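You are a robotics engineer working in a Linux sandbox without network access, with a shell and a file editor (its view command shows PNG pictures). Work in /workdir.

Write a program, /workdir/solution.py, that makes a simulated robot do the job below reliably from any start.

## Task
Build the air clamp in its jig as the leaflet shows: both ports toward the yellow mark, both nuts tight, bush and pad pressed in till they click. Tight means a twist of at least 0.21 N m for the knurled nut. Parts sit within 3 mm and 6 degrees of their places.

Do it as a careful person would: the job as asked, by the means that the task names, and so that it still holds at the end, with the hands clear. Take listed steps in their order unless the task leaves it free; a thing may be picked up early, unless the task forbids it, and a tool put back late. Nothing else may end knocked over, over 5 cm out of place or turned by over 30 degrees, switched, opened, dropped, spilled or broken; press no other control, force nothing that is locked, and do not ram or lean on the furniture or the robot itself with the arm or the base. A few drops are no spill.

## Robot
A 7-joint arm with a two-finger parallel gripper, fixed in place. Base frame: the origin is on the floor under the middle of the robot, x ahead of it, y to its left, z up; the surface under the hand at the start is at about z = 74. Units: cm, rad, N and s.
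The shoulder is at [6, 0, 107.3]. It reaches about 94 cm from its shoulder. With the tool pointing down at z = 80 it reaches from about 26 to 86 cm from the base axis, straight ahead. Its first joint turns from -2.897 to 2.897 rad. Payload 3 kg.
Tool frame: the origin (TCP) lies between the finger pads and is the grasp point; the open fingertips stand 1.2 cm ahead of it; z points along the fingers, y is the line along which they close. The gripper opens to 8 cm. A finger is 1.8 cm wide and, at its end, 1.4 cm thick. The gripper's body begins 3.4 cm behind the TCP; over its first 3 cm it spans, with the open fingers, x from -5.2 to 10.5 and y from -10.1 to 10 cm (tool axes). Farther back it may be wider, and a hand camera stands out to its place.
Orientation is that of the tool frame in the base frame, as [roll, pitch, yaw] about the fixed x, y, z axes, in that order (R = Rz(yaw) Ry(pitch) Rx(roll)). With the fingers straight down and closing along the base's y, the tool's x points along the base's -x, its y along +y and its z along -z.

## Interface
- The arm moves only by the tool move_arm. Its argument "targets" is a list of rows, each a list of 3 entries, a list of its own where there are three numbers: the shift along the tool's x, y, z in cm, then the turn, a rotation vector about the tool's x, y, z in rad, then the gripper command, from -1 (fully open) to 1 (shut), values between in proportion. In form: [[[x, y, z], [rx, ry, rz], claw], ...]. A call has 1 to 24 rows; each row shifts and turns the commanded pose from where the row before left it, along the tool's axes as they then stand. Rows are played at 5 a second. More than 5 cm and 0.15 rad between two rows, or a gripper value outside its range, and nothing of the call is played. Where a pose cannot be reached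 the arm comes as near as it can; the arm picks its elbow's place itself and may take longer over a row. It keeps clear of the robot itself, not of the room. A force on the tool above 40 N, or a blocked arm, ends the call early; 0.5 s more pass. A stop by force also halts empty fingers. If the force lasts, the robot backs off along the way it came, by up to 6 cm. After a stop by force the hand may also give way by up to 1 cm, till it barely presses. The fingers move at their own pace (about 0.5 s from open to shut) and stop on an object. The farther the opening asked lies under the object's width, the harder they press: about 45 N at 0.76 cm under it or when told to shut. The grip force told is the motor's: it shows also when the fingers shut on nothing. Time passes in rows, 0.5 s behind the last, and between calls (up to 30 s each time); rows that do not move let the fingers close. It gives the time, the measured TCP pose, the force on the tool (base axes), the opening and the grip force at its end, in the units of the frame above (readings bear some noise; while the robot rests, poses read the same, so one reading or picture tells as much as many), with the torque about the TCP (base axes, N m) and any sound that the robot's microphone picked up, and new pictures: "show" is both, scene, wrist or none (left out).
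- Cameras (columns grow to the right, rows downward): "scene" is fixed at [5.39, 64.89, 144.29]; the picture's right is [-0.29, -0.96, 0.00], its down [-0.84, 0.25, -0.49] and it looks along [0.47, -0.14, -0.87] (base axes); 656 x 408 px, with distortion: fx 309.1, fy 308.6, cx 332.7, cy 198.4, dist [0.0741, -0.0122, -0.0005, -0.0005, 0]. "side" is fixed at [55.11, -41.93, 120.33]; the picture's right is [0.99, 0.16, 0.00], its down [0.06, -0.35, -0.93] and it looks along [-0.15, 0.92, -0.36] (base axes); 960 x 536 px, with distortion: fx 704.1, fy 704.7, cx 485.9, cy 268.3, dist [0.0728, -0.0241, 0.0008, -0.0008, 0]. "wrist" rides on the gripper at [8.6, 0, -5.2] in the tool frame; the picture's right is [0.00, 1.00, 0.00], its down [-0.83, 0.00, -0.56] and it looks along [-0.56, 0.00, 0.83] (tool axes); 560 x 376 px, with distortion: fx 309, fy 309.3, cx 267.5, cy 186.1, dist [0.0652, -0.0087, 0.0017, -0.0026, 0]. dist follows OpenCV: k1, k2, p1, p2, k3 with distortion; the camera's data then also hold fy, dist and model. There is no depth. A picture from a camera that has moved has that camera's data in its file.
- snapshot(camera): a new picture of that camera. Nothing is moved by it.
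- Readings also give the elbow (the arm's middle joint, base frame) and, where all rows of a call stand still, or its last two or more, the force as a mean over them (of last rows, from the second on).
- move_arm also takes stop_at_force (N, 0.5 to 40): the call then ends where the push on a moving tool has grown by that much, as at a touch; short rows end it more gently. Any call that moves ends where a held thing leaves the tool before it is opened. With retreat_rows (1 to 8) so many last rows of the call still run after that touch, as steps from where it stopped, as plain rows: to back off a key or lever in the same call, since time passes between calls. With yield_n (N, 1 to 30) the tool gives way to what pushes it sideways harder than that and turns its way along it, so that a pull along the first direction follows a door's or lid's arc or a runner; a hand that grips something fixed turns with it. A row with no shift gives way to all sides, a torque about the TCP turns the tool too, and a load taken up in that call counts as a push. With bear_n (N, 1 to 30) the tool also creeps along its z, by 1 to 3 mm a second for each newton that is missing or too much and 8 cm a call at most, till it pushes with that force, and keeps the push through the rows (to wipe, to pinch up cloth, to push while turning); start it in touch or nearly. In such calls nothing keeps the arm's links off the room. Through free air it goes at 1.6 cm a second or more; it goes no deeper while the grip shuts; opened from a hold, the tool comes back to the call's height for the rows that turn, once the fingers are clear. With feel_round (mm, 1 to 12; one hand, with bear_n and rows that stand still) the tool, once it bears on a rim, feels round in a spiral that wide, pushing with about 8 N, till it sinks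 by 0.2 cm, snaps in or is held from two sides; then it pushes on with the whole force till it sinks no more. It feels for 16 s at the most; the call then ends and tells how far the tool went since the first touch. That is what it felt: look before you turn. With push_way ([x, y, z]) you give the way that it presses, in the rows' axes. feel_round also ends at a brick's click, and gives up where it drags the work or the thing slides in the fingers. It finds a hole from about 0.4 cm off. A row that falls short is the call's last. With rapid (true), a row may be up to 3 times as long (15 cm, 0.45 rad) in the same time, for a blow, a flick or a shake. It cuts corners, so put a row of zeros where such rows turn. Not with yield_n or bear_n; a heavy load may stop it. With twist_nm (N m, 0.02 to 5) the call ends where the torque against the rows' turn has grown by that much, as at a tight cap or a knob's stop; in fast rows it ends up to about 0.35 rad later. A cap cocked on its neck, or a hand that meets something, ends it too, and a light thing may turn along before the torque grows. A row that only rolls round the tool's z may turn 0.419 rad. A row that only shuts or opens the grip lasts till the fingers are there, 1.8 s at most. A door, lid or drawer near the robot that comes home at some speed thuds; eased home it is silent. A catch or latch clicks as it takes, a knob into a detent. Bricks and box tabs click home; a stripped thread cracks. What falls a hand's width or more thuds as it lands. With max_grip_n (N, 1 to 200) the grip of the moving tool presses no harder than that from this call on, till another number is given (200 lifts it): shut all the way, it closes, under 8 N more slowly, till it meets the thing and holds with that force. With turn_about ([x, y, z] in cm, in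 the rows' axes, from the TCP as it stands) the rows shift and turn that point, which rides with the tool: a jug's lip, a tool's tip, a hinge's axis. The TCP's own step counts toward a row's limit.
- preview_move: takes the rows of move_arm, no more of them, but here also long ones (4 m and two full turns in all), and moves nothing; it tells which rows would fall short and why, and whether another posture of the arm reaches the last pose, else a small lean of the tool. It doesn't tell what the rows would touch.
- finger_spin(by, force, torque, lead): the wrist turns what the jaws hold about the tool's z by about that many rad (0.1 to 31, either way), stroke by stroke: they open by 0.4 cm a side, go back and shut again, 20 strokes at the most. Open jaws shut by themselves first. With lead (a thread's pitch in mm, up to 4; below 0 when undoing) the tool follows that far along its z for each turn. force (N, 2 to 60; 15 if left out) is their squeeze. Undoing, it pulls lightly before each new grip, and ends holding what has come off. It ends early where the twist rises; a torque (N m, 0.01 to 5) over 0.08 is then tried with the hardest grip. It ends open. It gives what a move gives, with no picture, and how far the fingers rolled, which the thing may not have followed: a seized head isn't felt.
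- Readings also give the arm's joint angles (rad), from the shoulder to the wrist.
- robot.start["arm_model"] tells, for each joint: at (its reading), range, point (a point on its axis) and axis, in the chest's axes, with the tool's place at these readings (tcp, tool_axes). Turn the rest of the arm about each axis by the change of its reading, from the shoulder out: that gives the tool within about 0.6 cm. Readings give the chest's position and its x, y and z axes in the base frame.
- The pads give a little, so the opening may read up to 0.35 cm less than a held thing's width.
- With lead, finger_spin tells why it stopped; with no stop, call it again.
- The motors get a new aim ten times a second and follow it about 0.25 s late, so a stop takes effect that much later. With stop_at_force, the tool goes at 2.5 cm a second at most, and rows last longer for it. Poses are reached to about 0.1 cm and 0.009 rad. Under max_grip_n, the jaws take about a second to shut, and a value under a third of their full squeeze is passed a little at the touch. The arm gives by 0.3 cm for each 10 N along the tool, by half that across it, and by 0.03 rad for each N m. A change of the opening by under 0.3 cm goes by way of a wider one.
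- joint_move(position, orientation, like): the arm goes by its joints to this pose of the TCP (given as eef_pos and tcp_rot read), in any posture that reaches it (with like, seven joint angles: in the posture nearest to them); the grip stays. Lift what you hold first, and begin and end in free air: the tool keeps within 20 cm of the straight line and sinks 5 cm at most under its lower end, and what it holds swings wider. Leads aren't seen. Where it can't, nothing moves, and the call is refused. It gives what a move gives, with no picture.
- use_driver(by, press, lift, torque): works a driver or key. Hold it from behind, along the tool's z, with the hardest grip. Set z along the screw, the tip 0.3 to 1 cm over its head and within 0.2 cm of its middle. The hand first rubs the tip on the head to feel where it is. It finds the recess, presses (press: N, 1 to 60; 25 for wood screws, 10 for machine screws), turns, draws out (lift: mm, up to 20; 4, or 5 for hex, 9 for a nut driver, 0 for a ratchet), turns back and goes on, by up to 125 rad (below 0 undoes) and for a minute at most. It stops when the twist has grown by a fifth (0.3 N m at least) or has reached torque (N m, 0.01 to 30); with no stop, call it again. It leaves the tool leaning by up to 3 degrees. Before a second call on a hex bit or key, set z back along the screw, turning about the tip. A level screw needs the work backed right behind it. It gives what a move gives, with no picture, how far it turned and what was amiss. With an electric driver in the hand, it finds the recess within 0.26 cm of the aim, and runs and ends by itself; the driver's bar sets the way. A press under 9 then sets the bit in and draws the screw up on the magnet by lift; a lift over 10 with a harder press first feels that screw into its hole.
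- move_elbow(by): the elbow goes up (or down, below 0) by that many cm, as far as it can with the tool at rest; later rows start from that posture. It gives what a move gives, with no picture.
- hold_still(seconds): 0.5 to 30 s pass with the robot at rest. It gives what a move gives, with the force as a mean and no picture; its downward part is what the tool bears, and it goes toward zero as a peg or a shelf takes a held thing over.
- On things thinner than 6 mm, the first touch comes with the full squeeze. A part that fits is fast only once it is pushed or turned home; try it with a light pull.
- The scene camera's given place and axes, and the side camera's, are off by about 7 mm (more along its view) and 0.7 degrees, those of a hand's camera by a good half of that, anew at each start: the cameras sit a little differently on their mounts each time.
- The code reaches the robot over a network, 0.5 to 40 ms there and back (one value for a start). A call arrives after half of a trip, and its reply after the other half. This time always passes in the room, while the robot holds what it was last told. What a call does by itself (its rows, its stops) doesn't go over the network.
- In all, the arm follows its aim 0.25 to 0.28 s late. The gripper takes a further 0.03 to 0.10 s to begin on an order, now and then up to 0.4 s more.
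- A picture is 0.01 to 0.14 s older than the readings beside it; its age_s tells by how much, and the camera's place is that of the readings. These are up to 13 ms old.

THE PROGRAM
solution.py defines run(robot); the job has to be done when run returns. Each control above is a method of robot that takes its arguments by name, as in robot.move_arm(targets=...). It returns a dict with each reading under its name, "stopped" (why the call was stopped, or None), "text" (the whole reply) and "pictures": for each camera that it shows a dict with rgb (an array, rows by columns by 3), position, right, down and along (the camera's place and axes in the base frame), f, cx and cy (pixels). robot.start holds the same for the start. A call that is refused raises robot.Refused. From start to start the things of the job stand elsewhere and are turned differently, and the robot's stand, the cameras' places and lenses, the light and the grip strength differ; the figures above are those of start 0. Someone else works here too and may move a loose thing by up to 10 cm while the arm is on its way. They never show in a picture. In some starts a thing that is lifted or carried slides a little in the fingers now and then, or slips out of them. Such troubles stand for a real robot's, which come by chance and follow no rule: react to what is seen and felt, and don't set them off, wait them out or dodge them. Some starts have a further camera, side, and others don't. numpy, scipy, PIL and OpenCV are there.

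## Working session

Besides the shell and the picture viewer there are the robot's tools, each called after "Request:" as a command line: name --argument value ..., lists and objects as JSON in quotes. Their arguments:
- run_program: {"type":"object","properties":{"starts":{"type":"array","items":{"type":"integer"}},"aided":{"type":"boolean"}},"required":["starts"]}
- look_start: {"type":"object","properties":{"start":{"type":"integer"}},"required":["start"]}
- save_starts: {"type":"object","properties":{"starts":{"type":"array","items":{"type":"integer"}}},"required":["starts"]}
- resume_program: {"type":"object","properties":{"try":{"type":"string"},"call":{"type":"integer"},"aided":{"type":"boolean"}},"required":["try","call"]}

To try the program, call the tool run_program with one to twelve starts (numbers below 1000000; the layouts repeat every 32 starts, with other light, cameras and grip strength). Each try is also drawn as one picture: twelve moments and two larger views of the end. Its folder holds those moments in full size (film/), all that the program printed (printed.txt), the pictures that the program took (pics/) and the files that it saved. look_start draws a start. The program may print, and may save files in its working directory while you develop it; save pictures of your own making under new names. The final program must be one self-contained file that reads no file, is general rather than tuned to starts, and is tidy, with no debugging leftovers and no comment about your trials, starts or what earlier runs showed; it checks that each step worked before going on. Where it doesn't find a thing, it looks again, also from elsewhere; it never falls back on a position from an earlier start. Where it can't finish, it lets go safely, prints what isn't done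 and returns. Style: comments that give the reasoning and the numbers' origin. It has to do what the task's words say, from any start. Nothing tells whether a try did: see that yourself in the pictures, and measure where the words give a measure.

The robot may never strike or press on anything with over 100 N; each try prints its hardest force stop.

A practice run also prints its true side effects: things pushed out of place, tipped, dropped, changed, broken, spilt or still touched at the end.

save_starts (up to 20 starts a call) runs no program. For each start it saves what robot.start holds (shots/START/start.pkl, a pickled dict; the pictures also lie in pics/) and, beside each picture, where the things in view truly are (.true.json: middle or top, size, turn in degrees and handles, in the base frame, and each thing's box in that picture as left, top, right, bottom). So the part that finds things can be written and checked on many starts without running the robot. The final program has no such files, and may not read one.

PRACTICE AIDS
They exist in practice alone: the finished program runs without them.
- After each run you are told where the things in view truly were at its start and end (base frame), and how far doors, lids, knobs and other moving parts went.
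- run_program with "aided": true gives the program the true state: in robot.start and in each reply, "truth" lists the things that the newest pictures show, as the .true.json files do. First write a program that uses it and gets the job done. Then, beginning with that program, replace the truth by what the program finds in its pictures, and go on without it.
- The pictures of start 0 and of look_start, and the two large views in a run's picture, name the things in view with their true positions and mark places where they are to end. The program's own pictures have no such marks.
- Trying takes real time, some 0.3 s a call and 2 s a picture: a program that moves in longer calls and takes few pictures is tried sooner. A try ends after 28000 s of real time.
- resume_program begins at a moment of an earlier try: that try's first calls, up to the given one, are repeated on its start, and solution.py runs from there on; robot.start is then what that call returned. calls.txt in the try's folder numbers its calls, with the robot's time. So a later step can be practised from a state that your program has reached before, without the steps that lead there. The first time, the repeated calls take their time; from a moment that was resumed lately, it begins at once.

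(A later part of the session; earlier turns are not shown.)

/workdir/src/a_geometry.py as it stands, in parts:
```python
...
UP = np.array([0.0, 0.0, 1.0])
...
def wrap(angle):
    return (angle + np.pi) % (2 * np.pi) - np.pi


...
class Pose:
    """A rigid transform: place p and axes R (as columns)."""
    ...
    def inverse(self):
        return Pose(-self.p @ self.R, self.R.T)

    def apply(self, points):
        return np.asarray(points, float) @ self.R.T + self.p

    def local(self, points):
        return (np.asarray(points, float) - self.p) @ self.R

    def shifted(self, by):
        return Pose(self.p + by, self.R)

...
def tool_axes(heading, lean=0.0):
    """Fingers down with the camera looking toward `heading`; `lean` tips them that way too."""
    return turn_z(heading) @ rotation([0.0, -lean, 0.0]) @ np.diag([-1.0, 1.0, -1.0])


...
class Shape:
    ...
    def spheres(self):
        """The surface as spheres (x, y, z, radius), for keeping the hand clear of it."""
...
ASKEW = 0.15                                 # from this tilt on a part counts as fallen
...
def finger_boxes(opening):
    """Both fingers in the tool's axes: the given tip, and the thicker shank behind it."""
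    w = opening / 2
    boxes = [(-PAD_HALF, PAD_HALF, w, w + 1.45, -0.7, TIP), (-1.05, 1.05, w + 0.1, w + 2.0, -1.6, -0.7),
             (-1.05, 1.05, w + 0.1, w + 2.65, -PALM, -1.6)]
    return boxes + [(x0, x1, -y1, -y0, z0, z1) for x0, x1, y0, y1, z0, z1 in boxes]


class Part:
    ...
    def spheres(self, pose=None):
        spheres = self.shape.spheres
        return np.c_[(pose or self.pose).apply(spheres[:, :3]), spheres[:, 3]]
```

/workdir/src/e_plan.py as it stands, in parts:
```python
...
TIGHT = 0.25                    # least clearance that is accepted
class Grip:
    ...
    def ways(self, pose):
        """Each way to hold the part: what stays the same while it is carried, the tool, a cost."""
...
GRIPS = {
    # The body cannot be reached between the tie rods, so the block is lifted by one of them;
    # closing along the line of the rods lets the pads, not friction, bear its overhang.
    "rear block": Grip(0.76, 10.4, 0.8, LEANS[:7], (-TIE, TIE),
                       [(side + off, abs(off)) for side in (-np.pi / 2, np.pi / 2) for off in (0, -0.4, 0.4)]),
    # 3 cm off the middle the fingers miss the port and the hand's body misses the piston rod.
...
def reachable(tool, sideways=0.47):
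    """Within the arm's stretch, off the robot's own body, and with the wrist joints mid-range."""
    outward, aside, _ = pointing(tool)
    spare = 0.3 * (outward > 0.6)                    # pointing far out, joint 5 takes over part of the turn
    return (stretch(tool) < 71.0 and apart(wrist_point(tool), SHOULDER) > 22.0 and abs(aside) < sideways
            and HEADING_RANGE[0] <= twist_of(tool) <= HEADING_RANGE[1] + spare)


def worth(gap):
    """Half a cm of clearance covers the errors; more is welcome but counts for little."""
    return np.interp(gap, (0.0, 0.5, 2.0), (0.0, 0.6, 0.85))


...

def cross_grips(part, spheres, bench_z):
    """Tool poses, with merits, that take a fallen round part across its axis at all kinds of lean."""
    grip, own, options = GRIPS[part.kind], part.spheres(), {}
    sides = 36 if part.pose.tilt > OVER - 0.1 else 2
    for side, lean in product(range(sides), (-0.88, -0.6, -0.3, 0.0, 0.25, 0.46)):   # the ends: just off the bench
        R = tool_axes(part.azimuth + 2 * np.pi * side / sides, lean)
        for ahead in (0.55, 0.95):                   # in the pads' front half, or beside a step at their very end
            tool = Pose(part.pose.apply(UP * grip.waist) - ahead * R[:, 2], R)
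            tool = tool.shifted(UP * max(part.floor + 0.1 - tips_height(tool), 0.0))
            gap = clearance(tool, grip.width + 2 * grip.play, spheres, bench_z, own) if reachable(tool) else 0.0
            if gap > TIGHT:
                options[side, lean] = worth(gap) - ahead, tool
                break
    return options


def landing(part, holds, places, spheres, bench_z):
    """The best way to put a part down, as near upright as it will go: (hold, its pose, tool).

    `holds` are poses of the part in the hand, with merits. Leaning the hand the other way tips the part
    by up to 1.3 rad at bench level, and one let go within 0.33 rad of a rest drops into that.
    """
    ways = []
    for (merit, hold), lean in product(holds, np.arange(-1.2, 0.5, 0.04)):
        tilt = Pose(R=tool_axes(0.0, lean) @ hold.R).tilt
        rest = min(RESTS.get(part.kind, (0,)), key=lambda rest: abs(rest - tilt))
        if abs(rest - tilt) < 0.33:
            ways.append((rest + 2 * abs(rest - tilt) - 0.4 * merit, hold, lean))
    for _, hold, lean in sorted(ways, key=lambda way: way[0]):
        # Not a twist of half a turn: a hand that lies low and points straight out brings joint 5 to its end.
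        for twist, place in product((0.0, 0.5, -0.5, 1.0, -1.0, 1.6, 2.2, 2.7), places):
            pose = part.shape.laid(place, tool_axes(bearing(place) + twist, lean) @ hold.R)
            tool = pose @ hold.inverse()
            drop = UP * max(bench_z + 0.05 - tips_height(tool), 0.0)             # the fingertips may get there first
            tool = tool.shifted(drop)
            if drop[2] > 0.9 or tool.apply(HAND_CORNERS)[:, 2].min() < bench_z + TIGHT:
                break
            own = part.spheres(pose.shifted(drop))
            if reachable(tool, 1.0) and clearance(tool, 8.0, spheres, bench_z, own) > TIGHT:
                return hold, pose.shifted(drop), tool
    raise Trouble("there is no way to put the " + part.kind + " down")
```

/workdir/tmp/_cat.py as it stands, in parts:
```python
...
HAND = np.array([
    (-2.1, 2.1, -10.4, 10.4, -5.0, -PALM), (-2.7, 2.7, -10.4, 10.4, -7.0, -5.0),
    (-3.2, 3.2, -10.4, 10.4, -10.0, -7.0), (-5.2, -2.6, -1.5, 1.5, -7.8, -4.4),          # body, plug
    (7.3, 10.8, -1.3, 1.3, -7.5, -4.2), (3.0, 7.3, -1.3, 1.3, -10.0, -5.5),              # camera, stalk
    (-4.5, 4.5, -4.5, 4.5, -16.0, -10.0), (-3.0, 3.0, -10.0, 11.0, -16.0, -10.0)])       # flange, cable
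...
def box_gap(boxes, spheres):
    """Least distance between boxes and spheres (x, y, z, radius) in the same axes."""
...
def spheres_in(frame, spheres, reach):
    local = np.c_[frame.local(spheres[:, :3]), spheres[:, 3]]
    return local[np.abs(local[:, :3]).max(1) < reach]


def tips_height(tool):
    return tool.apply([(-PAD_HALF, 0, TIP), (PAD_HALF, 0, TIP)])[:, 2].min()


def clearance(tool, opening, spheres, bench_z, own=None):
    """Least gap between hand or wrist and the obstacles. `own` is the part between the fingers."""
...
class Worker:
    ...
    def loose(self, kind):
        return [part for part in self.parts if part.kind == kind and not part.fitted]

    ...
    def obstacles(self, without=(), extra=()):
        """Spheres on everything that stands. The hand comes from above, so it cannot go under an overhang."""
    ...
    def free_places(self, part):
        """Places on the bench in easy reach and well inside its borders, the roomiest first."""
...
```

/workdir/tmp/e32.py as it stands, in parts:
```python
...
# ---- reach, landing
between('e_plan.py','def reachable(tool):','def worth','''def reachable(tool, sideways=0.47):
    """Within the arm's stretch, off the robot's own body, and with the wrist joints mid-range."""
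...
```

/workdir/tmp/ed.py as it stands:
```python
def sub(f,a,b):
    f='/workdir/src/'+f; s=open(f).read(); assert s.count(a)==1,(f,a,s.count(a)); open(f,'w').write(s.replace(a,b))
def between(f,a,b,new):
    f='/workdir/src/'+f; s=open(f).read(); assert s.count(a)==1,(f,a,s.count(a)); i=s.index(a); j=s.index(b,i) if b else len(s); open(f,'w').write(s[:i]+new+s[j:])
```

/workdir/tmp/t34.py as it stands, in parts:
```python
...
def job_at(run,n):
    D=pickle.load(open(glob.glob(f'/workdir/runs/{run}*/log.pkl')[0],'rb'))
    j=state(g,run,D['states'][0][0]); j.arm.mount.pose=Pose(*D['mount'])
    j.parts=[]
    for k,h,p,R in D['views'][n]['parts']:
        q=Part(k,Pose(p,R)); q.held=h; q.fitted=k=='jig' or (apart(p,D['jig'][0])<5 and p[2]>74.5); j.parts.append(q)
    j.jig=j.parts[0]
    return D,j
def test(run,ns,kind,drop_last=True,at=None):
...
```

```bash
cd /workdir; cat src/g_build.py src/z_dev.py
```

```text
# ------------------------------------------------------------------------------------ assembly

PITCH = 0.125                   # of the M8 tie rods
SNUG, PROOF, TORQUE = 0.15, 0.22, 0.3        # N m: half way; just over the 0.21 asked for; that and a margin
STROKE = 1.95                   # any wider, and a finger would come within 7 mm of the piston rod
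SHORT = 0.08                    # a nut is first run down to this gap: twice the error of its height
NUDGES = [(0, 0), (0, 0), (0.08, 0), (-0.08, 0), (0, 0.08), (0, -0.08)]   # about the error of a fit


class Assembly(Worker):
    """The leaflet's steps. The heights of the seats follow from the parts' sizes."""

    def __init__(self, robot):
        super().__init__(robot)
        self.built = {}
        self.wrenches = {}                           # for each nut on its rod: the tool, from the nut, as a stroke begins

    def on(self, part, z, x=0.0):
        """A seat that follows the part as that is measured anew; the ports go toward the mark."""
        return lambda: standing(*part.pose.apply((x, 0, z)), self.jig.pose.yaw)

    def line_up(self, seat, put, entry, mates, nudge):
        """Holds the part 3 mm over the height `entry`, upright on the axis of `seat()`."""
        arm, views = self.arm, []

        def place(gap):
            return Pose([*(seat().p[:2] + nudge), entry + gap], seat().R)

        for gap in (3.0, 0.3):
            goal = self.tool_for(place(gap), put)
            if not views:
                self.travel(goal)
            elif arm.feel(goal, 6.0, look=True) and self.height() > entry + 0.6:
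                raise Mishap("the " + self.held.kind + " touched something above its place")
            views.append(self.look())
            self.measure_held(views[-1])
            for mate in mates:
                fit([mate], views, self.parts, (0.1, 0.1, 0, 0, 0, 0.01), search=0, radii=(3, 2, 1.5))
        arm.trim(lambda: (place(0.0).p - self.held.world(arm.tool).p) * (1, 1, 0), 0.055)

    def insert(self, kind, seat, entry, mates, end=None, slack=0.25, put=None):
        """Fetches a part and lowers it onto its seat, or to the height `end` if it is to slide the rest."""
        goal = seat().p[2] if end is None else end
        put = put or self.make_room(self.loose(kind)[0], Pose([*seat().p[:2], goal], seat().R), 0.25)
        tool = self.fetch(kind, put)
        self.arm.sounds.clear()
        for tries, nudge in enumerate(NUDGES):
            try:
                self.line_up(seat, tool, entry, mates, nudge)
                self.lower(goal - 0.4 * (end is None), 6.0 + min(tries, 3))
            except Mishap:
                if self.holding() or apart(self.held.world(self.arm.tool).p, seat().p) > 0.5:
                    raise
            # What slips out right over its place may have dropped in; the check that follows will tell.
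            if self.height() < goal + slack or not self.holding():
                return
            self.arm.feel(self.arm.aim.shifted(UP * (entry + 1.0 - self.height())), 15.0)
        raise Mishap("the " + kind + " does not go in")

    def leave(self, seat, play=0.3):
        """Lets go of the part on its seat and checks that it is there."""
        part = self.held
        self.let_go(seat, play)
        self.confirm(part)

    def confirm(self, part):
        """Looks from further sides, and from right above, while the part shows too little to tell."""
        part.fitted, views = True, []
        for twist in (None, 0.6, 2.2):
            if twist:
                self.travel(self.aimed_at(np.r_[part.pose.p[:2], part.top], twist, -0.4, self.jig.top + 29.0 - part.top))
            views.append(self.look())
            fit([part], views, self.parts, (0.1, 0.1, 0.05, 0, 0, 0.02), search=0, radii=(3, 2, 1.5))
            score, seen = support(part, views, self.parts)
            score *= not TINT[part.kind] or tinted(part, views, self.parts)      # the seat has round edges too
            if score > 0.6 and seen > 0.25:
                break
        if score < 0.5:
            self.parts.remove(part)
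            raise Mishap("the " + part.kind + " is not in its place")
        self.built[part.kind] = part

    def press_home(self, seat, straddle):
        """Presses the held part in till it clicks: first in the grip, then with the fingertips."""
        arm, part = self.arm, self.held
        for force in (12.0, 17.0):                   # from about 20 N on the part slides in the fingers
            if self.holding() and not arm.clicked:
                self.lower(self.height() - 0.9, force, 0.5)
        upright = tool_axes(heading_of(arm.aim.R))
        self.let_go(seat)
        if not arm.clicked:
            self.travel(Pose([*seat.p[:2], part.top + TIP + 1.5], upright), straddle)
            for force in (20.0, 32.0):
                if not arm.clicked:
                    arm.feel(Pose([*seat.p[:2], part.top + TIP - 1.2], upright), force, 0.6, rest=2)
            arm.play(arm.line(arm.aim.shifted(UP * 6.0), 1.0))
        self.confirm(part)
        if not arm.clicked:
            raise Trouble("the " + part.kind + " does not click in")

    def stroke(self, angle, step, torque):
        """From open fingers at a nut: grips and turns. Returns how far, and whether the torque stopped it.

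        finger_spin is of no use here: its strokes of over 2.5 rad swing a finger into the piston rod.
        """
        arm, start = self.arm, self.arm.aim
        arm.claw = 1.0
        arm.play([start, start, start.shifted(-0.06 * UP)])          # 2 N keep it on the thread
        if arm.opening < GRIPS["nut"].width - 0.5:
            raise Trouble("a nut has come off its rod")
        before = heading_of(arm.tool.R)
        stopped = arm.roll(angle, step, twist_nm=torque)
        return wrap(before - heading_of(arm.tool.R)), bool(stopped)

    def turn_back(self, nut, look):
        """Opens the fingers, follows the nut down and turns the hand back for the next stroke."""
        arm, start = self.arm, self.wrenches[nut]
        arm.set_opening(GRIPS["nut"].width + 0.8)
        arm.play([arm.aim] + arm.line(Pose(nut.pose.p + start.p, arm.aim.R), 0.5))
        arm.roll(wrap(heading_of(arm.aim.R) - heading_of(start.R)), look=look)

    def run_down(self, tip, seat):
        """Starts the held nut on its thread and runs it down to just short of the washer."""
        arm, nut, held = self.arm, self.held, self.holding()
        self.wrenches[nut] = Pose(arm.tool.p - [*tip.p[:2], self.height()], arm.aim.R)
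        nut.pose, nut.held, self.held = standing(*tip.p[:2], self.height() if held else tip.p[2]), False, None
        if held:
            arm.roll(STROKE, bear_n=3.0)
        for count in range(32):                      # 17 strokes do it if the thread catches at once
            self.turn_back(nut, look=count % 2 == 0)
            if count % 2 == 0:
                view, expected = self.look(), nut.pose.p[2]
                fit([nut], [view], self.parts, (0, 0, 0.2, 0, 0, 0), search=0, radii=(4, 3, 2, 1.5))
                if support(nut, [view], self.parts)[0] < 0.25:
                    self.parts.remove(nut)
                    raise Mishap("the nut has come off the rod")
                if abs(nut.pose.p[2] - expected) < 0.05:             # averaging beats one picture's 0.2 mm
                    nut.pose.p[2] = (nut.pose.p[2] + 2 * expected) / 3
            left = (nut.pose.p[2] - seat.p[2] - SHORT) / PITCH * 2 * np.pi
            if left < 0.3:
                break
            turned, stopped = self.stroke(min(left, STROKE), 0.4, SNUG)
            nut.pose.p[2] -= PITCH * turned / (2 * np.pi)
            if stopped and left > 3 * STROKE:
                raise Trouble("a nut binds on its thread")
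        else:
            raise Trouble("a nut does not run down")
        arm.play(arm.line(arm.aim.shifted(UP * 5.0), 1.0), look=True)
        self.confirm(nut)

    def wrench(self, nut, torque):
        """Gives a nut one stroke. Returns how far it turned till it met the torque; inf if it did not."""
        arm, start = self.arm, self.wrenches[nut].shifted(nut.pose.p)
        self.travel(start.shifted(UP * 4.0), GRIPS["nut"].width + 1.0)
        if arm.feel(start, 6.0, rest=1):
            raise Mishap("the hand touched something on its way to a nut")
        arm.trim(lambda: start.p - arm.tool.p, 0.08)
        # The torque rises by 0.5 N m per rad or more, and a stop takes 0.3 s: so, slowly.
        turned, stopped = self.stroke(STROKE * 0.6, 0.05, torque)
        arm.set_opening(GRIPS["nut"].width + 1.0)
        arm.play([arm.aim] * 2 + arm.line(arm.aim.shifted(UP * 5.0), 1.5))
        return turned if stopped else np.inf

    def tighten(self):
        """Goes from nut to nut, a stroke each: one pulled down alone would tip the front block."""
        def both(torque):
            return max(self.wrench(nut, torque) for nut in self.wrenches if nut.fitted)

        if not any(both(SNUG) < np.inf for _ in range(12)):
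            raise Trouble("the nuts do not come down")
        for rounds in range(6):
            if both(TORQUE) < 0.2:                   # each met it straight away
                return
            # A weak grip slips before the full torque; what it has reached is then put to the test.
            if rounds >= 2 and both(PROOF) < 0.6:
                return
        raise Trouble("the nuts do not come tight")

    # ---- the steps

    def clear_site(self):
        """Moves away the parts that the hand could hardly get at once the clamp stands."""
        clamp = [Part(kind, self.jig.pose.shifted(UP * (PLATE + z)))
                 for kind, z in (("rear block", 0.0), ("barrel", 2.0), ("piston", 3.4), ("front block", 9.4))]

        def ease(part, pose, extra):
            return max((merit for merit, _ in self.options(part, pose, None, self.movable(), extra).values()), default=-1)

        for part in self.movable():
            if part.kind != "rear block" and ease(part, part.pose, clamp) < min(0.3, ease(part, part.pose, ()) - 0.1):
                self.make_room(part, part.pose)
                self.restage(part, lambda pose, _: ease(part, pose, clamp) > 0.5)

    def rear_block(self):
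        seat = self.on(self.jig, PLATE)
        self.insert("rear block", seat, self.jig.top, [])
        self.leave(seat())

    def first_ring(self):
        rear = self.built["rear block"]
        seat = self.on(rear, 2.6)
        self.insert("ring", seat, rear.pose.p[2] + 3.2, [rear])
        self.leave(seat(), 0.2)

    def barrel(self):
        rear = self.built["rear block"]
        seat = self.on(rear, 2.0)
        self.insert("barrel", seat, self.built["ring"].top, [rear])
        self.leave(seat())

    def piston(self):
        barrel = self.built["barrel"]
        seat = self.on(barrel, 1.4)
        self.insert("piston", seat, barrel.top, [barrel])
        self.leave(seat())

    def onto_rod(self, kind, z):
        """The part is led down the piston rod until the palm is 6 mm from the rod's tip."""
        piston = self.built["piston"]
        seat = self.on(piston, z)
        self.insert(kind, seat, piston.top, [piston], piston.top + 0.6 - PALM - TIP - GRIPS[kind].tips)
        self.leave(seat())

    def front_block(self):
        rear = self.built["rear block"]
        seat = self.on(rear, 9.4)
        self.insert("front block", seat, self.built["piston"].top, [rear])
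        self.leave(seat())

    def bush(self):
        piston, front = self.built["piston"], self.built["front block"]
        seat = self.on(piston, front.top - 1.4 - piston.pose.p[2])
        self.insert("bush", seat, piston.top, [piston], slack=0.5)
        self.press_home(seat(), 1.5)

    def washer(self, x):
        """The fingertips reach below the washer, so it is let go 3 mm over the block."""
        rear = self.built["rear block"]
        seat = self.on(rear, 12.0, x)
        self.insert("washer", seat, rear.top, [rear], seat().p[2] + 0.3)
        self.leave(seat())

    def nut(self, x):
        """The hand stands upright, so that its strokes lie evenly about the line of the rods."""
        rear = self.built["rear block"]
        tip = self.on(rear, 13.1, x)
        tools = [GRIPS["nut"].tool(tip(), 0.0, tip().yaw + side + STROKE / 2, 0.0) for side in (0.0, np.pi)]
        tool = min(tools, key=lambda tool: abs(twist_of(tool) - STROKE / 2 - sum(HEADING_RANGE) / 2))
        self.insert("nut", tip, rear.top, [rear], put={0.0: (worth(np.inf), tool)})
        self.run_down(tip(), self.on(rear, 12.4, x)())

    def pad(self):
        piston = self.built["piston"]
        seat = self.on(piston, 11.6)
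        self.insert("pad", seat, piston.top, [piston], slack=0.5)
        self.press_home(seat(), 0.6)

    def steps(self):
        return [("room round the jig", self.clear_site), ("rear block", self.rear_block),
                ("first ring", self.first_ring), ("barrel", self.barrel), ("piston", self.piston),
                ("spacer", partial(self.onto_rod, "spacer", 1.6)), ("second ring", partial(self.onto_rod, "ring", 3.6)),
                ("front block", self.front_block), ("bush", self.bush),
                ("first washer", partial(self.washer, -TIE)), ("second washer", partial(self.washer, TIE)),
                ("first nut", partial(self.nut, -TIE)), ("second nut", partial(self.nut, TIE)),
                ("tightening", self.tighten), ("pad", self.pad)]

    def attempt(self, name, step):
        for tries in range(7):
            try:
                if tries:
                    self.recover()
                return step()
            except Mishap as mishap:
                print(f"{name}: {mishap}.")
        raise Trouble("it went wrong too often")

    def withdraw(self):
        """Leaves nothing in the fingers and takes the hand clear of everything."""
        arm = self.arm
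        with suppress(Trouble, self.robot.Refused):
            self.empty_hand()
        if self.held:                                # no good place was found: it is lowered where it is
            self.lower(self.bench_z - 0.4, 4.0, 2.5)
        arm.set_opening(min(arm.opening + 0.8, 8.0))
        arm.play([], rest=3)
        self.rise(CLEAR_Z)


def run(robot):
    job = Assembly(robot)
    steps = job.steps()
    try:
        job.survey()
        while steps:
            job.attempt(*steps[0])
            steps.pop(0)
    except (Trouble, robot.Refused) as trouble:
        print(f"Stopped: {trouble}. Not done: {', '.join(name for name, _ in steps)}.")
    job.withdraw()


# ---- development logging (not part of the final program)
import pickle as _pk, traceback as _tb, time as _time, os as _os, glob as _glob
np.set_printoptions(precision=2, suppress=True, linewidth=250)
_LOG = []; _VIEWS = []; _N = [0]; _JOB = []; _STATES = []
_KNOWN = ('t:', 'eef_pos', 'tcp_rot', 'ft_force', 'mean force', 'moment', 'opening', 'grasp_force', 'joint', 'elbow', 'chest')
def _log(*a):
    _LOG.append(' '.join(str(x) for x in a))
def _pp(pose):
    J = _JOB[0].jig
    q = (standing(*J.pose.p[:2], 0, J.pose.yaw).inverse() @ pose) if J else pose
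    return '(%.2f %.2f %.2f | yaw %.1f tilt %.1f %.1f)' % (*q.p, np.degrees(q.yaw), *np.degrees(q.R[:2, 2]))
class _Robot:
    def __init__(self, robot):
        self._r = robot; self.start = robot.start; self.Refused = robot.Refused
    def __getattr__(self, name):
        f = getattr(self._r, name)
        def call(**k):
            r = f(**k); _N[0] += 1
            if name in ('move_elbow', 'joint_move'): _log('   elbow', _JOB[0].arm.reading['elbow'], '->', r['elbow'], _JOB[0].arm.reading['joint angles'], '->', r['joint angles'])
            o = {a: b for a, b in k.items() if a not in ('targets', 'like', 'position', 'orientation')}
            if 'eef_pos' in r:
                t = tool_pose(r); extra = ' | '.join(l for l in r['text'].split('\n') if l and not l.startswith(_KNOWN) and 'picture' not in l[:12])
                _log('   #%d t%.0f %s %d %s -> %s F%s %s op %.2f %s' % (_N[0], r['t'], name, len(k.get('targets', ())), o or '', _pp(t)[1:].split('|')[0], np.array(r['ft_force']).round(0), 'h%.2f Mz%.2f' % (wrap(heading_of(t.R) - _JOB[0].jig.pose.yaw), r['moment'][2]) if name != 'move_arm' or 'bear_n' in k or 'twist_nm' in k else '', r['opening'], extra), 'aim%s' % ((_JOB[0].arm.aim.p - t.p) @ _JOB[0].jig.pose.R) if _JOB[0].jig and not r['stopped'] else '')
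            else:
                _log('   #%d %s' % (_N[0], name), r['text'][:300])
            return r
        return call
def _dump(j):
    idx = {id(p): k for k, p in enumerate(j.parts)}
    return dict(parts=[(p.kind, p.pose.p.copy(), p.pose.R.copy(), {a: b for a, b in vars(p).items() if a not in ('kind', 'shape', 'pose')}) for p in j.parts],
                built={k: idx.get(id(p)) for k, p in j.built.items()}, wanted=list(j.wanted), bench_z=j.bench_z, claw=j.arm.claw,
                mount=(j.arm.mount.pose.p, j.arm.mount.pose.R), room=j.room and (j.room.z, [(b.p, b.R) for b in j.room.borders], j.room.spheres))
def _restore(j, s):
    j.parts = []
    for k, p, R, extra in s['parts']:
        j.parts.append(Part(k, Pose(p, R))); vars(j.parts[-1]).update(extra)
    j.jig = j.parts[0]; j.built = {k: j.parts[i] for k, i in s['built'].items()}; j.wanted = s['wanted']; j.bench_z = s['bench_z']
    j.held = next((p for p in j.parts if p.held), None); j.arm.claw = s['claw']; j.arm.mount.pose = Pose(*s['mount'])
    j.room = Room.__new__(Room); j.room.z = s['room'][0]; j.room.borders = [Pose(*b) for b in s['room'][1]]; j.room.spheres = s['room'][2]
def _wrap(cls, name):
    f = getattr(cls, name)
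    def w(self, *a, **k):
        _log('>', name, *[x.kind if isinstance(x, Part) else ('%.2f' % x if isinstance(x, float) else x) for x in a if isinstance(x, (Part, str, float))], '@%d' % _N[0] if name == 'attempt' else '')
        if name == 'attempt': _STATES.append((a[0], _N[0], _dump(self)))
        try:
            r = f(self, *a, **k)
        except Trouble as e:
            _log('!!', name, e); raise
        h = self.held
        if name == 'examine': _log('<', name, r and (r.kind, _pp(r.pose), 'tilt %.2f az %.2f' % (r.pose.tilt, r.azimuth)), 'v%d' % (len(_VIEWS) - 1))
        elif h or r is not None:
            _log('<', name, ('held ' + _pp(h.world(self.arm.tool))) if h else '', np.round(r, 2) if isinstance(r, float) or (isinstance(r, tuple) and isinstance(r[0], float)) else (r if isinstance(r, bool) else ''))
        return r
    setattr(cls, name, w)
for _c in (Worker, Assembly):
    for _n in [n for n in vars(_c) if n in ('attempt', 'search', 'recover', 'pick', 'line_up', 'lower', 'let_go', 'set_down', 'press_home', 'run_down', 'restage', 'tighten', 'confirm', 'overview', 'make_room', 'check_pegs', 'examine', 'stand_up', 'wrench', 'empty_hand', 'withdraw')]:
        _wrap(_c, _n)
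_fit = fit
def fit(parts, views, others=(), *a, **k):
    before = [p.pose for p in parts]
    _fit(parts, views, others, *a, **k)
    if _JOB and _JOB[0].room is not None and len(parts) == 1 and any(parts[0] is p for p in _JOB[0].parts):
        p = parts[0]; sc = support(p, views[-1:], others)
        _log('      fit v%d/%d %s %s d%s sup %.2f/%.2f' % (views[-1].n, len(views), p.kind, _pp(p.world(views[-1].tool)), p.pose.p - before[0].p, *sc), ('hand %s' % p.pose.p) if p.held else '')
        _VIEWS[views[-1].n]['fits'].append((p.kind, p.held, p.pose.p, p.pose.R))
_fp = find_parts
def find_parts(kinds, *a, **k):
    r = _fp(kinds, *a, **k)
    _log('      find', kinds if len(kinds) < 5 else len(kinds), '->', [(p.kind, _pp(p.pose)) for p in r] if len(r) < 4 else len(r))
    return r
_look = Worker.look
def _lk(self):
    v = _look(self); v.n = len(_VIEWS)
    r = {k: x for k, x in self.arm.reading.items() if k != 'truth'}
    _VIEWS.append(dict(reading=r, call=_N[0], fits=[], parts=[(p.kind, p.held, p.pose.p, p.pose.R) for p in self.parts]))
    return v
Worker.look = _lk
_init = Worker.__init__
def _in(self, robot):
    _JOB[:] = [self]; _init(self, robot)
Worker.__init__ = _in
_run = run
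DROPS = None
#DEV#
def _drop(j, kind, lean, height):
    part = j.loose(kind)[0]
    if getattr(j, '_done', None) == (kind, lean, height): return
    opts = j.make_room(part, part.pose)
    _, tool = max(opts.values(), key=lambda o: o[0])
    j.pick(part, tool)
    spheres = j.obstacles()
    for up, place, tw in product((0, 1.5, 3, 4.5, 6), j.free_places(part)[3:30], (0.3, 0.0, -0.4, 0.7, 2.9)):
        pose = part.shape.laid(place + UP * (height + up), tool_axes(bearing(place) + tw, lean) @ part.pose.R)
        t = pose @ part.pose.inverse()
        if reachable(t) and clearance(t, 8.0, spheres, j.bench_z) > 1.0: break
    else: raise Trouble('no drop pose')
    _log('   drop at', _pp(pose), 'tilt %.2f up %.1f' % (pose.tilt, up))
    j.travel(t)
    j.arm.set_opening(8.0); j.arm.play([], rest=4)
    j._done = (kind, lean, height)
    j.arm.play(j.arm.line(j.arm.aim.shifted(UP * 8.0)))
    j.parts.remove(part); j.held = None
    raise Mishap('dropped on purpose')
def _wdrop(j, n):
    rng = np.random.default_rng(int(j.jig.pose.p[0] * 1e4) + n)
    if getattr(j, '_done', None) == n:
        part = j._last = j.parts[-1]
        _log('   recovered', part.kind, part.peg, _pp(part.pose))
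        j.restage(part, lambda *a: True)
        return
    j._done = n
    for part in [p for p in j.loose('washer') if p.peg][:1]:
        opts = j.make_room(part, part.pose)
        j.pick(part, max(opts.values(), key=lambda o: o[0])[1])
        h, off = rng.uniform(0, 8), polar(rng.uniform(0, 6.3), rng.uniform(0, 0.9))
        _log('   drop at', h, np.linalg.norm(off))
        j.arm.play(j.arm.line(j.arm.aim.shifted(UP * h + off)), rest=2)
        j.arm.set_opening(4.0); j.arm.play([], rest=4)
        j.parts.remove(part); j.held = None
        j.arm.play(j.arm.line(j.arm.aim.shifted(UP * 4.0)))
    raise Mishap('dropped on purpose')
def run(robot):
    t0 = _time.process_time()
    try:
        if DROPS:
            Assembly.steps = lambda self: [('drop %s %s %s' % d, partial(_drop, self, *d)) for d in DROPS]
        _run(_Robot(robot))
    except Exception:
        _log(_tb.format_exc()); print(_tb.format_exc()[-400:])
    j = _JOB[0]
    _log('cpu %.0f calls %d views %d' % (_time.process_time() - t0, _N[0], len(_VIEWS)))
    open('log.txt', 'w').write('\n'.join(_LOG) + '\n')
    _pk.dump(dict(views=_VIEWS, states=_STATES, mount=(j.arm.mount.pose.p, j.arm.mount.pose.R), jig=(j.jig.pose.p, j.jig.pose.yaw) if j.jig else None), open('log.pkl', 'wb'))
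def _wtest(j):
    arm = j.arm
    for part in j.loose('washer'):
        tool = max(j.options(part, part.pose).values(), key=lambda o: o[0])[1]
        offset = part.pose.inverse() @ tool
        j.travel(tool.shifted(UP * 7.0), 3.3)
        views = [j.look()]; j.locate(part, views, 10)
        for depth, force in ((0.22, 200), (0.22, 12), (0.22, 20), (0.0, 200), (0.0, 12), (0.45, 200), (0.45, 12), (0.22, 200)):
            goal = (part.pose @ offset).shifted(-depth * UP)
            arm.feel(goal, 6.0, look=True)
            j.locate(part, [views[0], j.look()], 0)
            arm.trim(lambda: (part.pose @ offset).p - depth * UP - arm.tool.p, 0.1)
            arm.claw = 1.0
            arm.play([], rest=7, max_grip_n=force)
            h = Part('washer', arm.tool.inverse() @ part.pose); h.held = True; z0 = h.pose.p.copy()
            arm.play(arm.line(arm.aim.shifted(UP * 2.0), 1.0), look=True)
            v = j.look()
            for _ in range(3): fit([h], [v], (), (0.3, 0.3, 0.3, 0.1, 0.1, 0.02), search=12)
            print('depth %.2f force %3d op %.2f grip %.0f tilt about x %.1f y %.1f shift %s sup %.2f' % (depth, force, arm.opening, arm.reading['grasp_force'], np.degrees(h.pose.R[1, 2]), np.degrees(h.pose.R[0, 2]), h.pose.p - z0, support(h, [v])[0]))
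            arm.feel(arm.aim.shifted(-UP * 1.9), 4.0, 1.2)
            arm.set_opening(3.3); arm.play([], rest=4)
        j.rise(15)
def _map(j):
    arm = j.arm
    b = bearing(j.jig.pose.p)
    j.look_from(Pose(j.over(b, 52, 30).p, tool_axes(b, 0.0)))
    first = True
    for lean in (-1.2, -0.9):
      for r in (42, 50, 58, 66):
        out = []
        for twist in (-1.5, -1.0, -0.5, 0.0, 0.5, 1.0, 1.57, 2.2, 2.7, 3.14):
            goal = Pose(j.over(b, r, 7.0).p, tool_axes(b + twist, lean))
            over = Pose(j.over(b, r, 20.0).p, goal.R)
            sw = arm.swing(over)
            path = [sw[k] for k in np.linspace(0, len(sw) - 1, min(len(sw), 20)).astype(int)] + arm.line(goal, 5.0, over)
            rows, a = [], arm.aim
            for p in path:
                s = a.inverse() @ p; a = p
                rows.append([s.p.tolist(), Rotation.from_matrix(s.R).as_rotvec().tolist(), -1.0])
            t = _time.time(); res = j.robot.preview_move(targets=rows)
            if first: print(res.keys(), res['text'], _time.time() - t); first = False
            _log('MAP', lean, r, twist, reachable(goal), 'stretch %.0f' % stretch(goal), 'clr %.1f' % clearance(goal, 5, np.zeros((0, 4)), j.bench_z), len(rows), res['text'][:400].replace('\n', ' '))
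```

```bash
cd /workdir; cat tmp/t34.py; cat tmp/common.py; cat tmp/chk.sh tmp/dr.sh tmp/ed.py; ls runs/027_start65; cat runs/027_start65/printed.txt | head -20
```

```text
"""recognise() on recorded examine views"""
from common import *
g=load('a','b','c','d','e','f','g'); globals().update(g)
import re
def job_at(run,n):
    D=pickle.load(open(glob.glob(f'/workdir/runs/{run}*/log.pkl')[0],'rb'))
    j=state(g,run,D['states'][0][0]); j.arm.mount.pose=Pose(*D['mount'])
    j.parts=[]
    for k,h,p,R in D['views'][n]['parts']:
        q=Part(k,Pose(p,R)); q.held=h; q.fitted=k=='jig' or (apart(p,D['jig'][0])<5 and p[2]>74.5); j.parts.append(q)
    j.jig=j.parts[0]
    return D,j
def test(run,ns,kind,drop_last=True,at=None):
    D,j=job_at(run,ns[-1])
    views=[View(D['views'][n]['reading'],j.arm.mount) for n in ns]
    guess=j.parts.pop() if drop_last else None
    if guess is not None and guess.kind!=kind: j.parts.append(guess); guess=None
    if guess is None: guess=Part(kind,Pose(at))
    t=time.time()
    plan=Plan(guess.middle,3.0+guess.shape.reach,0.15)
    places=stray_places(kind,views,plan,j.floors(),j.parts)[:2]
    part=recognise(guess,places,views,j.parts)
    s='%s %s places %s -> '%(run,ns,np.round(places,1).tolist())
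    if part:
        s+='middle %s tilt %.2f floor %.2f sup %.2f/%.2f'%(part.middle,part.pose.tilt,part.floor,*support(part,views,j.parts))
        j.parts.append(part); o=j.options(part,part.pose); s+=' options %d'%len(o)
    print(s,'%.1fs'%(time.time()-t))
    return j,part,views
if __name__=='__main__':
    ims=[]
    for a in (('024_start48',(19,20,21),'washer',False,(58.8,48.4,74.8)),('024_start52',(22,23,24),'washer'),('024_start58',(22,23,24),'washer'),('024_start44',(38,39,40),'washer'),('024_start44',(22,23,24),'washer'),('026_start65',(23,24,25),'ring'),('024_start52',(25,26,27),'washer'),('026_start65',(32,33,34),'barrel')):
        if a[0]=='026_start65' and a[2]=='ring':
            D,j=job_at(a[0],25); r=[p for p in j.parts if p.kind=='ring' and p.pose.p[2]>75][0]; j.parts.remove(r); j.parts.append(r)
            job_at0=job_at; job_at=lambda *x:(D,j); j,part,views=test(*a); job_at=job_at0
        else: j,part,views=test(*a)
        if part:
            for v in views:
                c=v.project(part.middle); r=40 if part.kind!='barrel' else 90; c=np.clip(c,r,(560-r,376-r))
                v.image=v.image**0.6
                ims.append(overlay(g,v,[part],j.parts,zoom=140/r,box=tuple(np.r_[c-r,c+r].astype(int))))
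    montage(ims,6,'o.png')
import sys, pickle, glob, json, time
sys.path.insert(0,'/workdir/tmp')
import numpy as np, cv2
np.set_printoptions(precision=2, suppress=True, linewidth=200)
def load(*mods):
    g={}
    src=''.join(open(f).read() for m in mods for f in sorted(glob.glob(f'/workdir/src/{m}_*.py')))
    open('/workdir/tmp/_cat.py','w').write(src)
    exec(compile(src,'/workdir/tmp/_cat.py','exec'),g)
    return g
def montage(ims, cols, path, scale=1.0):
    ims=[cv2.resize(i,None,fx=scale,fy=scale,interpolation=cv2.INTER_AREA if scale<1 else cv2.INTER_CUBIC) if scale!=1 else i for i in ims]
    h=max(i.shape[0] for i in ims); w=max(i.shape[1] for i in ims)
    rows=(len(ims)+cols-1)//cols
    out=np.zeros((rows*h,cols*w,3),np.uint8)
    for k,i in enumerate(ims):
        out[k//cols*h:k//cols*h+i.shape[0],k%cols*w:k%cols*w+i.shape[1]]=i
    cv2.imwrite(path,out[...,::-1])
from truth import truth
NAMES={'rear end block':'rear block','front end block':'front block','buffer ring':'ring','cylinder barrel':'barrel','piston rod':'piston','stroke spacer':'spacer','flat washer':'washer','rod bush':'bush','pressure pad':'pad','knurled nut':'nut'}
def true_parts(i):
    out=[]
    for t in truth(i%32):
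        k=NAMES.get(t['name'])
        if not k: continue
        c=np.array(t['centre'],float); yaw=np.radians(t['yaw'])
        if 'block' in k: c[:2]-=0.85*np.array([np.cos(yaw-np.pi/2),np.sin(yaw-np.pi/2)])
        c[2]=t['foot_top_z'][0]
        out.append((k,c,yaw))
    return out
def overlay(g, view, parts, others=(), zoom=3, box=None, radius=2.0, pad=12):
    im=np.clip(view.image*170,0,255).astype(np.uint8)
    ms=[g['Match'](p,view,others,radius) for p in parts]; ms=[m for m in ms if m.count]
    if box is None:
        if not ms: return np.zeros((10,10,3),np.uint8)
        px=np.vstack([m.pixels for m in ms]); box=(*np.maximum(px.min(0)-pad,0).astype(int),*(px.max(0)+pad).astype(int))
    x0,y0,x1,y1=box
    im=cv2.resize(im[y0:y1,x0:x1],None,fx=zoom,fy=zoom,interpolation=cv2.INTER_CUBIC)
    for m in ms:
        for p,f,o in zip(m.pixels,m.found,m.offset):
            c=(0,255,0) if f and abs(o)<1 else (255,0,255) if f else (255,0,0)
            q=((p-(x0,y0)+0.5)*zoom-0.5)
            cv2.circle(im,tuple(int(round(x)) for x in q),1,c,-1)
    return im
def survey(g,s):
    n0,jp,jy,log=pickle.load(open(f'/workdir/runs/007_start{s}/log.pkl','rb'))
    mp,mR,ps=pickle.load(open(f'/workdir/tmp/found{s}.pkl','rb'))
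    mount=g['Mount'](log[0]); mount.pose=g['Pose'](mp,mR)
    views=[g['View'](r,mount) for r in log]
    parts=[g['Part'](k,g['standing'](*p,y)) for k,p,y in ps]
    return views,parts
def state(g,run,name):
    D=pickle.load(open(glob.glob(f'/workdir/runs/{run}*/log.pkl')[0],'rb'))
    s=[x for x in D['states'] if x[0]==name][0][2]
    Part,Pose,Room=g['Part'],g['Pose'],g['Room']
    class R: start=D['views'][0]['reading']
    j=g['Assembly'](R)
    j.parts=[]
    for k,p,Rm,extra in s['parts']:
        j.parts.append(Part(k,Pose(p,Rm))); vars(j.parts[-1]).update(extra)
    j.jig=j.parts[0]; j.built={k:j.parts[i] for k,i in s['built'].items()}; j.wanted=s['wanted']; j.bench_z=s['bench_z']; j.arm.mount.pose=Pose(*s['mount'])
    j.room=Room.__new__(Room); j.room.z=s['room'][0]; j.room.borders=[Pose(*b) for b in s['room'][1]]; j.room.spheres=s['room'][2]
    return j
#!/bin/sh
for d in /workdir/runs/$1*/; do echo == $(basename $d) $(tail -1 $d/log.txt)
grep -n "leant\|hardest\|pop\|thud\|crack\|^!! \(pick\|line_up\|lower\|let_go\|set_down\|press\|run_down\|tighten\|confirm\|search\|wrench\)\|Traceback\|joint_move\|out of reach, [^:]*: row [0-9]* (" $d/log.txt | sed 's/F\[[^]]*\]//; s/aim\[.*//; s/  */ /g' | cut -c1-${W:-150} | head -${N:-12}
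echo sounds $(grep -o "heard: [a-z, ]*" $d/log.txt | sed 's/heard: //; s/ aim//' | tr '\n' ' ')
python3 - $d <<'P'
import sys,re
L=open(sys.argv[1]+'/log.txt').read().split('\n'); out=[]; mz=None
for l in L:
    if l.startswith('> wrench'): tq=l.split()[-1]
    m=re.search(r'twist_nm.* Mz(-?[\d.]+)',l)
    if m: mz=m.group(1)
    if l.startswith('< wrench'): out.append('%s:%s(%s)'%(tq[1:],l.split()[-1],mz))
print('wrench',' '.join(out))
P
done
#!/bin/sh
grep -n "^> attempt\|^!!\|^< examine\|^> stand_up\|^> search\|leant\|drop at\|^< lower\|^< pick\|Traceback\|find \[" /workdir/runs/$1*/log.txt | cut -c1-${W:-150}
def sub(f,a,b):
    f='/workdir/src/'+f; s=open(f).read(); assert s.count(a)==1,(f,a,s.count(a)); open(f,'w').write(s.replace(a,b))
def between(f,a,b,new):
    f='/workdir/src/'+f; s=open(f).read(); assert s.count(a)==1,(f,a,s.count(a)); i=s.index(a); j=s.index(b,i) if b else len(s); open(f,'w').write(s[:i]+new+s[j:])
calls.txt
film
film.png
log.pkl
log.txt
pics
printed.txt
solution.py
dict_keys(['stopped', 'text', 'every row is in reach', 'pictures']) every row is in reach 0.19139456748962402
```

```bash
cd /workdir/tmp; cat > e33.py <<'E'
from ed import *
between('e_plan.py','def cross_grips','def landing','''def cross_grips(part, spheres, bench_z):
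    """Tool poses, with merits, that take a fallen round part across its axis at all kinds of lean.

    It is best held in the pads' front half; beside a step only their end or a corner gets at it.
    A flat part may also be taken askew, as the closing fingers square it.
    """
    grip, own, options = GRIPS[part.kind], part.spheres(), {}
    flat = part.shape.high[2] < part.shape.high[0]
    for side, lean in product(range(36), (-0.88, -0.6, -0.3, 0.0, 0.25, 0.46)):      # the ends: just off the bench
        R = tool_axes(part.azimuth + side * np.pi / 18, lean)
        skew = abs(R[:, 1] @ part.pose.R[:, 2])
        if skew > 0.1 + 0.4 * flat:
            continue
        for aside, ahead in ((0.0, 0.55), (0.0, 0.95), (0.6, 0.95), (-0.6, 0.95)):
            tool = Pose(part.pose.apply(UP * grip.waist) - R @ (aside, 0.0, ahead), R)
            tool = tool.shifted(UP * max(part.floor + 0.1 - tips_height(tool), 0.0))
            gap = clearance(tool, grip.width + 2 * grip.play, spheres, bench_z, own) if reachable(tool) else 0.0
            if gap > TIGHT:
                options[side, lean] = worth(gap) - ahead - abs(aside) - 2 * skew, tool
                break
    return options


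''')
sub('e_plan.py','''        if abs(rest - tilt) < 0.33:
            ways.append((rest + 2 * abs(rest - tilt) - 0.4 * merit, hold, lean))
    for _, hold, lean in sorted(ways, key=lambda way: way[0]):
''','''        ways.append((abs(rest - tilt) > 0.33, rest + 2 * abs(rest - tilt) - 0.4 * merit, hold, lean))
    for _, _, hold, lean in sorted(ways, key=lambda way: way[:2]):
''')
E
python3 e33.py; python3 - <<'E'
import re
s=open('/workdir/tmp/t34.py').read()
s=s.replace("s+=' options %d'%len(o)","s+=' options %d'%len(o); s+=' best %s'%sorted([(round(m,2),k) for k,(m,t) in o.items()])[-2:]")
s=s.replace("    print(s,","""        if o and part.pose.tilt>ASKEW:
            holds=[(m,t_.inverse()@part.pose) for m,t_ in o.values()]
            hold,pose,tool=landing(part,holds,j.free_places(part)[:12],j.obstacles([part]),j.bench_z); s+=' landing tilt %.2f hold %s'%(pose.tilt,hold.apply(UP*GRIPS[kind].waist))
    print(s,""")
open('/workdir/tmp/t34.py','w').write(s)
E
python3 t34.py
```

```text
024_start48 (19, 20, 21) places [[59.3, 48.0, 74.8], [60.3, 43.8, 74.8]] -> middle [58.75 48.44 74.99] tilt 0.00 floor 74.79 sup 0.72/0.73 options 7 best [(np.float64(0.46), -0.15), (np.float64(0.58), 0.0)] 5.0s
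024_start52 (22, 23, 24) places [[58.2, 39.2, 75.0], [58.7, 41.9, 74.0]] -> middle [58.32 41.5  74.71] tilt 0.55 floor 73.94 sup 0.78/0.97 options 7 best [(np.float64(-0.95), (0, -0.3)), (np.float64(-0.95), (18, 0.25))] landing tilt 0.01 hold [-0.6   0.    0.95] 7.4s
024_start58 (22, 23, 24) places [[51.9, 56.1, 74.0], [50.9, 55.4, 74.8]] -> middle [51.45 55.74 74.87] tilt 0.67 floor 74.00 sup 0.88/0.98 options 0 best [] 6.8s
024_start44 (38, 39, 40) places [[53.6, 50.4, 75.0], [56.6, 52.9, 74.0]] -> middle [56.66 53.52 74.66] tilt 0.45 floor 73.98 sup 0.79/1.00 options 15 best [(np.float64(-0.54), (16, 0.25)), (np.float64(-0.47), (16, 0.0))] landing tilt 0.01 hold [-0.6   0.    0.95] 7.4s
024_start44 (22, 23, 24) places [[64.2, 60.3, 74.0], [63.8, 56.0, 74.8]] -> middle [64.19 60.36 74.2 ] tilt 0.00 floor 74.00 sup 0.92/1.00 options 3 best [(np.float64(0.26), -0.45), (np.float64(0.43), 0.3)] 1.5s
026_start65 (23, 24, 25) places [[54.9, 36.7, 77.0]] -> middle [55.45 36.33 78.06] tilt 0.39 floor 77.12 sup 0.94/0.97 options 0 best [] 7.8s
024_start52 (25, 26, 27) places [[40.5, 33.0, 74.0]] ->  2.3s
026_start65 (32, 33, 34) places [[44.8, 52.9, 74.0], [54.1, 44.6, 74.0]] -> middle [46.84 53.62 76.35] tilt 1.57 floor 74.02 sup 0.86/1.00 options 7 best [(np.float64(0.24), (0, 0.0)), (np.float64(0.24), (18, 0.0))] landing tilt 0.12 hold [-0.    0.    0.55] 11.6s
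```

```bash
cd /workdir/tmp; cat > t35.py <<'E'
from t34 import *
import t34
def detail(j,part):
    spheres=j.obstacles([part]); grip=GRIPS[part.kind]; own=part.spheres()
    print('local to jig',j.jig.pose.local(part.middle),'az',wrap(part.azimuth-j.jig.pose.yaw))
    if part.kind=='washer': h=j.loose('holder')[0]; print('local to holder',h.pose.local(part.middle),wrap(part.azimuth-h.pose.yaw))
    res=[]
    for side,lean in product(range(36),(-0.88,-0.6,-0.3,0,0.25,0.46,0.7)):
        R=tool_axes(part.azimuth+side*np.pi/18,lean); skew=abs(R[:,1]@part.pose.R[:,2])
        if skew>0.5: continue
        for aside,ahead in ((0.0, 0.55), (0.0, 0.95), (0.6, 0.95), (-0.6, 0.95)):
            tool=Pose(part.pose.apply(UP*grip.waist)-R@(aside,0,ahead),R); tool=tool.shifted(UP*max(part.floor+0.1-tips_height(tool),0))
            op=grip.width+2*grip.play
            sp=spheres[spheres[:,2]>tips_height(tool)]
            res.append((round(clearance(tool,op,spheres,j.bench_z,own),2),side,lean,aside,ahead,round(skew,2),reachable(tool),'fing %.2f'%box_gap(finger_boxes(op),spheres_in(tool,sp,10.0)),'hand %.2f'%box_gap(HAND,spheres_in(tool,spheres,18.0)),'tips %.2f'%tips_height(tool)))
    for r in sorted(res,reverse=True)[:12]: print(r)
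j,part,views=test('024_start58',(22,23,24),'washer'); detail(j,part)
D,j=job_at('026_start65',25); r=[p for p in j.parts if p.kind=='ring' and p.pose.p[2]>75][0]; j.parts.remove(r); j.parts.append(r)
t34.job_at=lambda *x:(D,j); j,part,views=test('026_start65',(23,24,25),'ring'); detail(j,part)
E
python3 t35.py
```

```text
024_start58 (22, 23, 24) places [[51.9, 56.1, 74.0], [50.9, 55.4, 74.8]] -> middle [51.45 55.74 74.87] tilt 0.67 floor 74.00 sup 0.88/0.98 options 0 best [] 5.3s
local to jig [-8.52 10.8   0.86] az 1.6544211185141195
local to holder [-0.14 -2.07  0.86] -1.5701179897386355
(-0.0, 18, -0.3, -0.6, 0.95, np.float64(0.0), np.True_, 'fing -0.00', 'hand 0.79', 'tips 74.54')
(-0.0, 0, 0.25, 0.6, 0.95, np.float64(0.0), np.True_, 'fing -0.00', 'hand 1.63', 'tips 74.55')
(-0.02, 0, 0, 0.6, 0.95, np.float64(0.0), np.True_, 'fing -0.02', 'hand 1.95', 'tips 74.62')
(-0.04, 34, 0.25, 0.6, 0.95, np.float64(0.21), np.True_, 'fing -0.04', 'hand 2.41', 'tips 74.55')
(-0.05, 0, -0.3, 0.6, 0.95, np.float64(0.0), False, 'fing -0.05', 'hand -0.01', 'tips 74.18')
(-0.08, 16, -0.3, -0.6, 0.95, np.float64(0.21), np.True_, 'fing -0.08', 'hand 0.86', 'tips 74.54')
(-0.09, 0, -0.3, 0.0, 0.95, np.float64(0.0), np.True_, 'fing -0.09', 'hand 0.41', 'tips 74.36')
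(-0.11, 33, 0.46, 0.6, 0.95, np.float64(0.31), np.True_, 'fing -0.11', 'hand 0.70', 'tips 74.51')
(-0.12, 35, 0.46, 0.6, 0.95, np.float64(0.11), np.True_, 'fing -0.12', 'hand 0.01', 'tips 74.51')
(-0.12, 34, 0.46, 0.6, 0.95, np.float64(0.21), np.True_, 'fing -0.12', 'hand 0.96', 'tips 74.51')
(-0.12, 15, -0.3, -0.6, 0.95, np.float64(0.31), np.True_, 'fing -0.12', 'hand 1.26', 'tips 74.54')
(-0.13, 33, 0.25, 0.6, 0.95, np.float64(0.31), np.True_, 'fing -0.13', 'hand 1.61', 'tips 74.55')
026_start65 (23, 24, 25) places [[54.9, 36.7, 77.0]] -> middle [55.45 36.33 78.06] tilt 0.39 floor 77.12 sup 0.94/0.97 options 0 best [] 8.7s
local to jig [-1.99 -0.1   4.04] az 3.0293099860033736
(-0.05, 32, -0.88, 0.6, 0.95, np.float64(0.25), np.False_, 'fing -0.01', 'hand -0.05', 'tips 77.22')
(-0.08, 5, -0.88, 0.6, 0.95, np.float64(0.29), np.False_, 'fing -0.08', 'hand 0.02', 'tips 77.22')
(-0.08, 5, -0.88, 0.0, 0.95, np.float64(0.29), np.False_, 'fing -0.08', 'hand 0.01', 'tips 77.22')
(-0.21, 32, -0.88, 0.0, 0.95, np.float64(0.25), np.False_, 'fing -0.21', 'hand -0.05', 'tips 77.22')
(-0.26, 23, 0.7, -0.6, 0.95, np.float64(0.29), np.True_, 'fing -0.08', 'hand -0.26', 'tips 77.22')
(-0.27, 5, -0.88, 0.0, 0.55, np.float64(0.29), np.False_, 'fing -0.24', 'hand -0.27', 'tips 77.22')
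(-0.28, 31, -0.88, 0.6, 0.95, np.float64(0.29), np.False_, 'fing -0.28', 'hand 0.22', 'tips 77.22')
(-0.28, 31, -0.88, 0.0, 0.95, np.float64(0.29), np.False_, 'fing -0.28', 'hand 0.22', 'tips 77.22')
(-0.28, 31, -0.88, 0.0, 0.55, np.float64(0.29), np.False_, 'fing -0.28', 'hand -0.05', 'tips 77.22')
(-0.28, 31, -0.88, -0.6, 0.95, np.float64(0.29), np.False_, 'fing -0.28', 'hand -0.14', 'tips 77.67')
(-0.28, 13, 0.7, -0.6, 0.95, np.float64(0.29), np.False_, 'fing -0.28', 'hand -0.08', 'tips 77.22')
(-0.29, 4, -0.88, 0.6, 0.95, np.float64(0.25), np.False_, 'fing 0.23', 'hand -0.29', 'tips 77.22')
```

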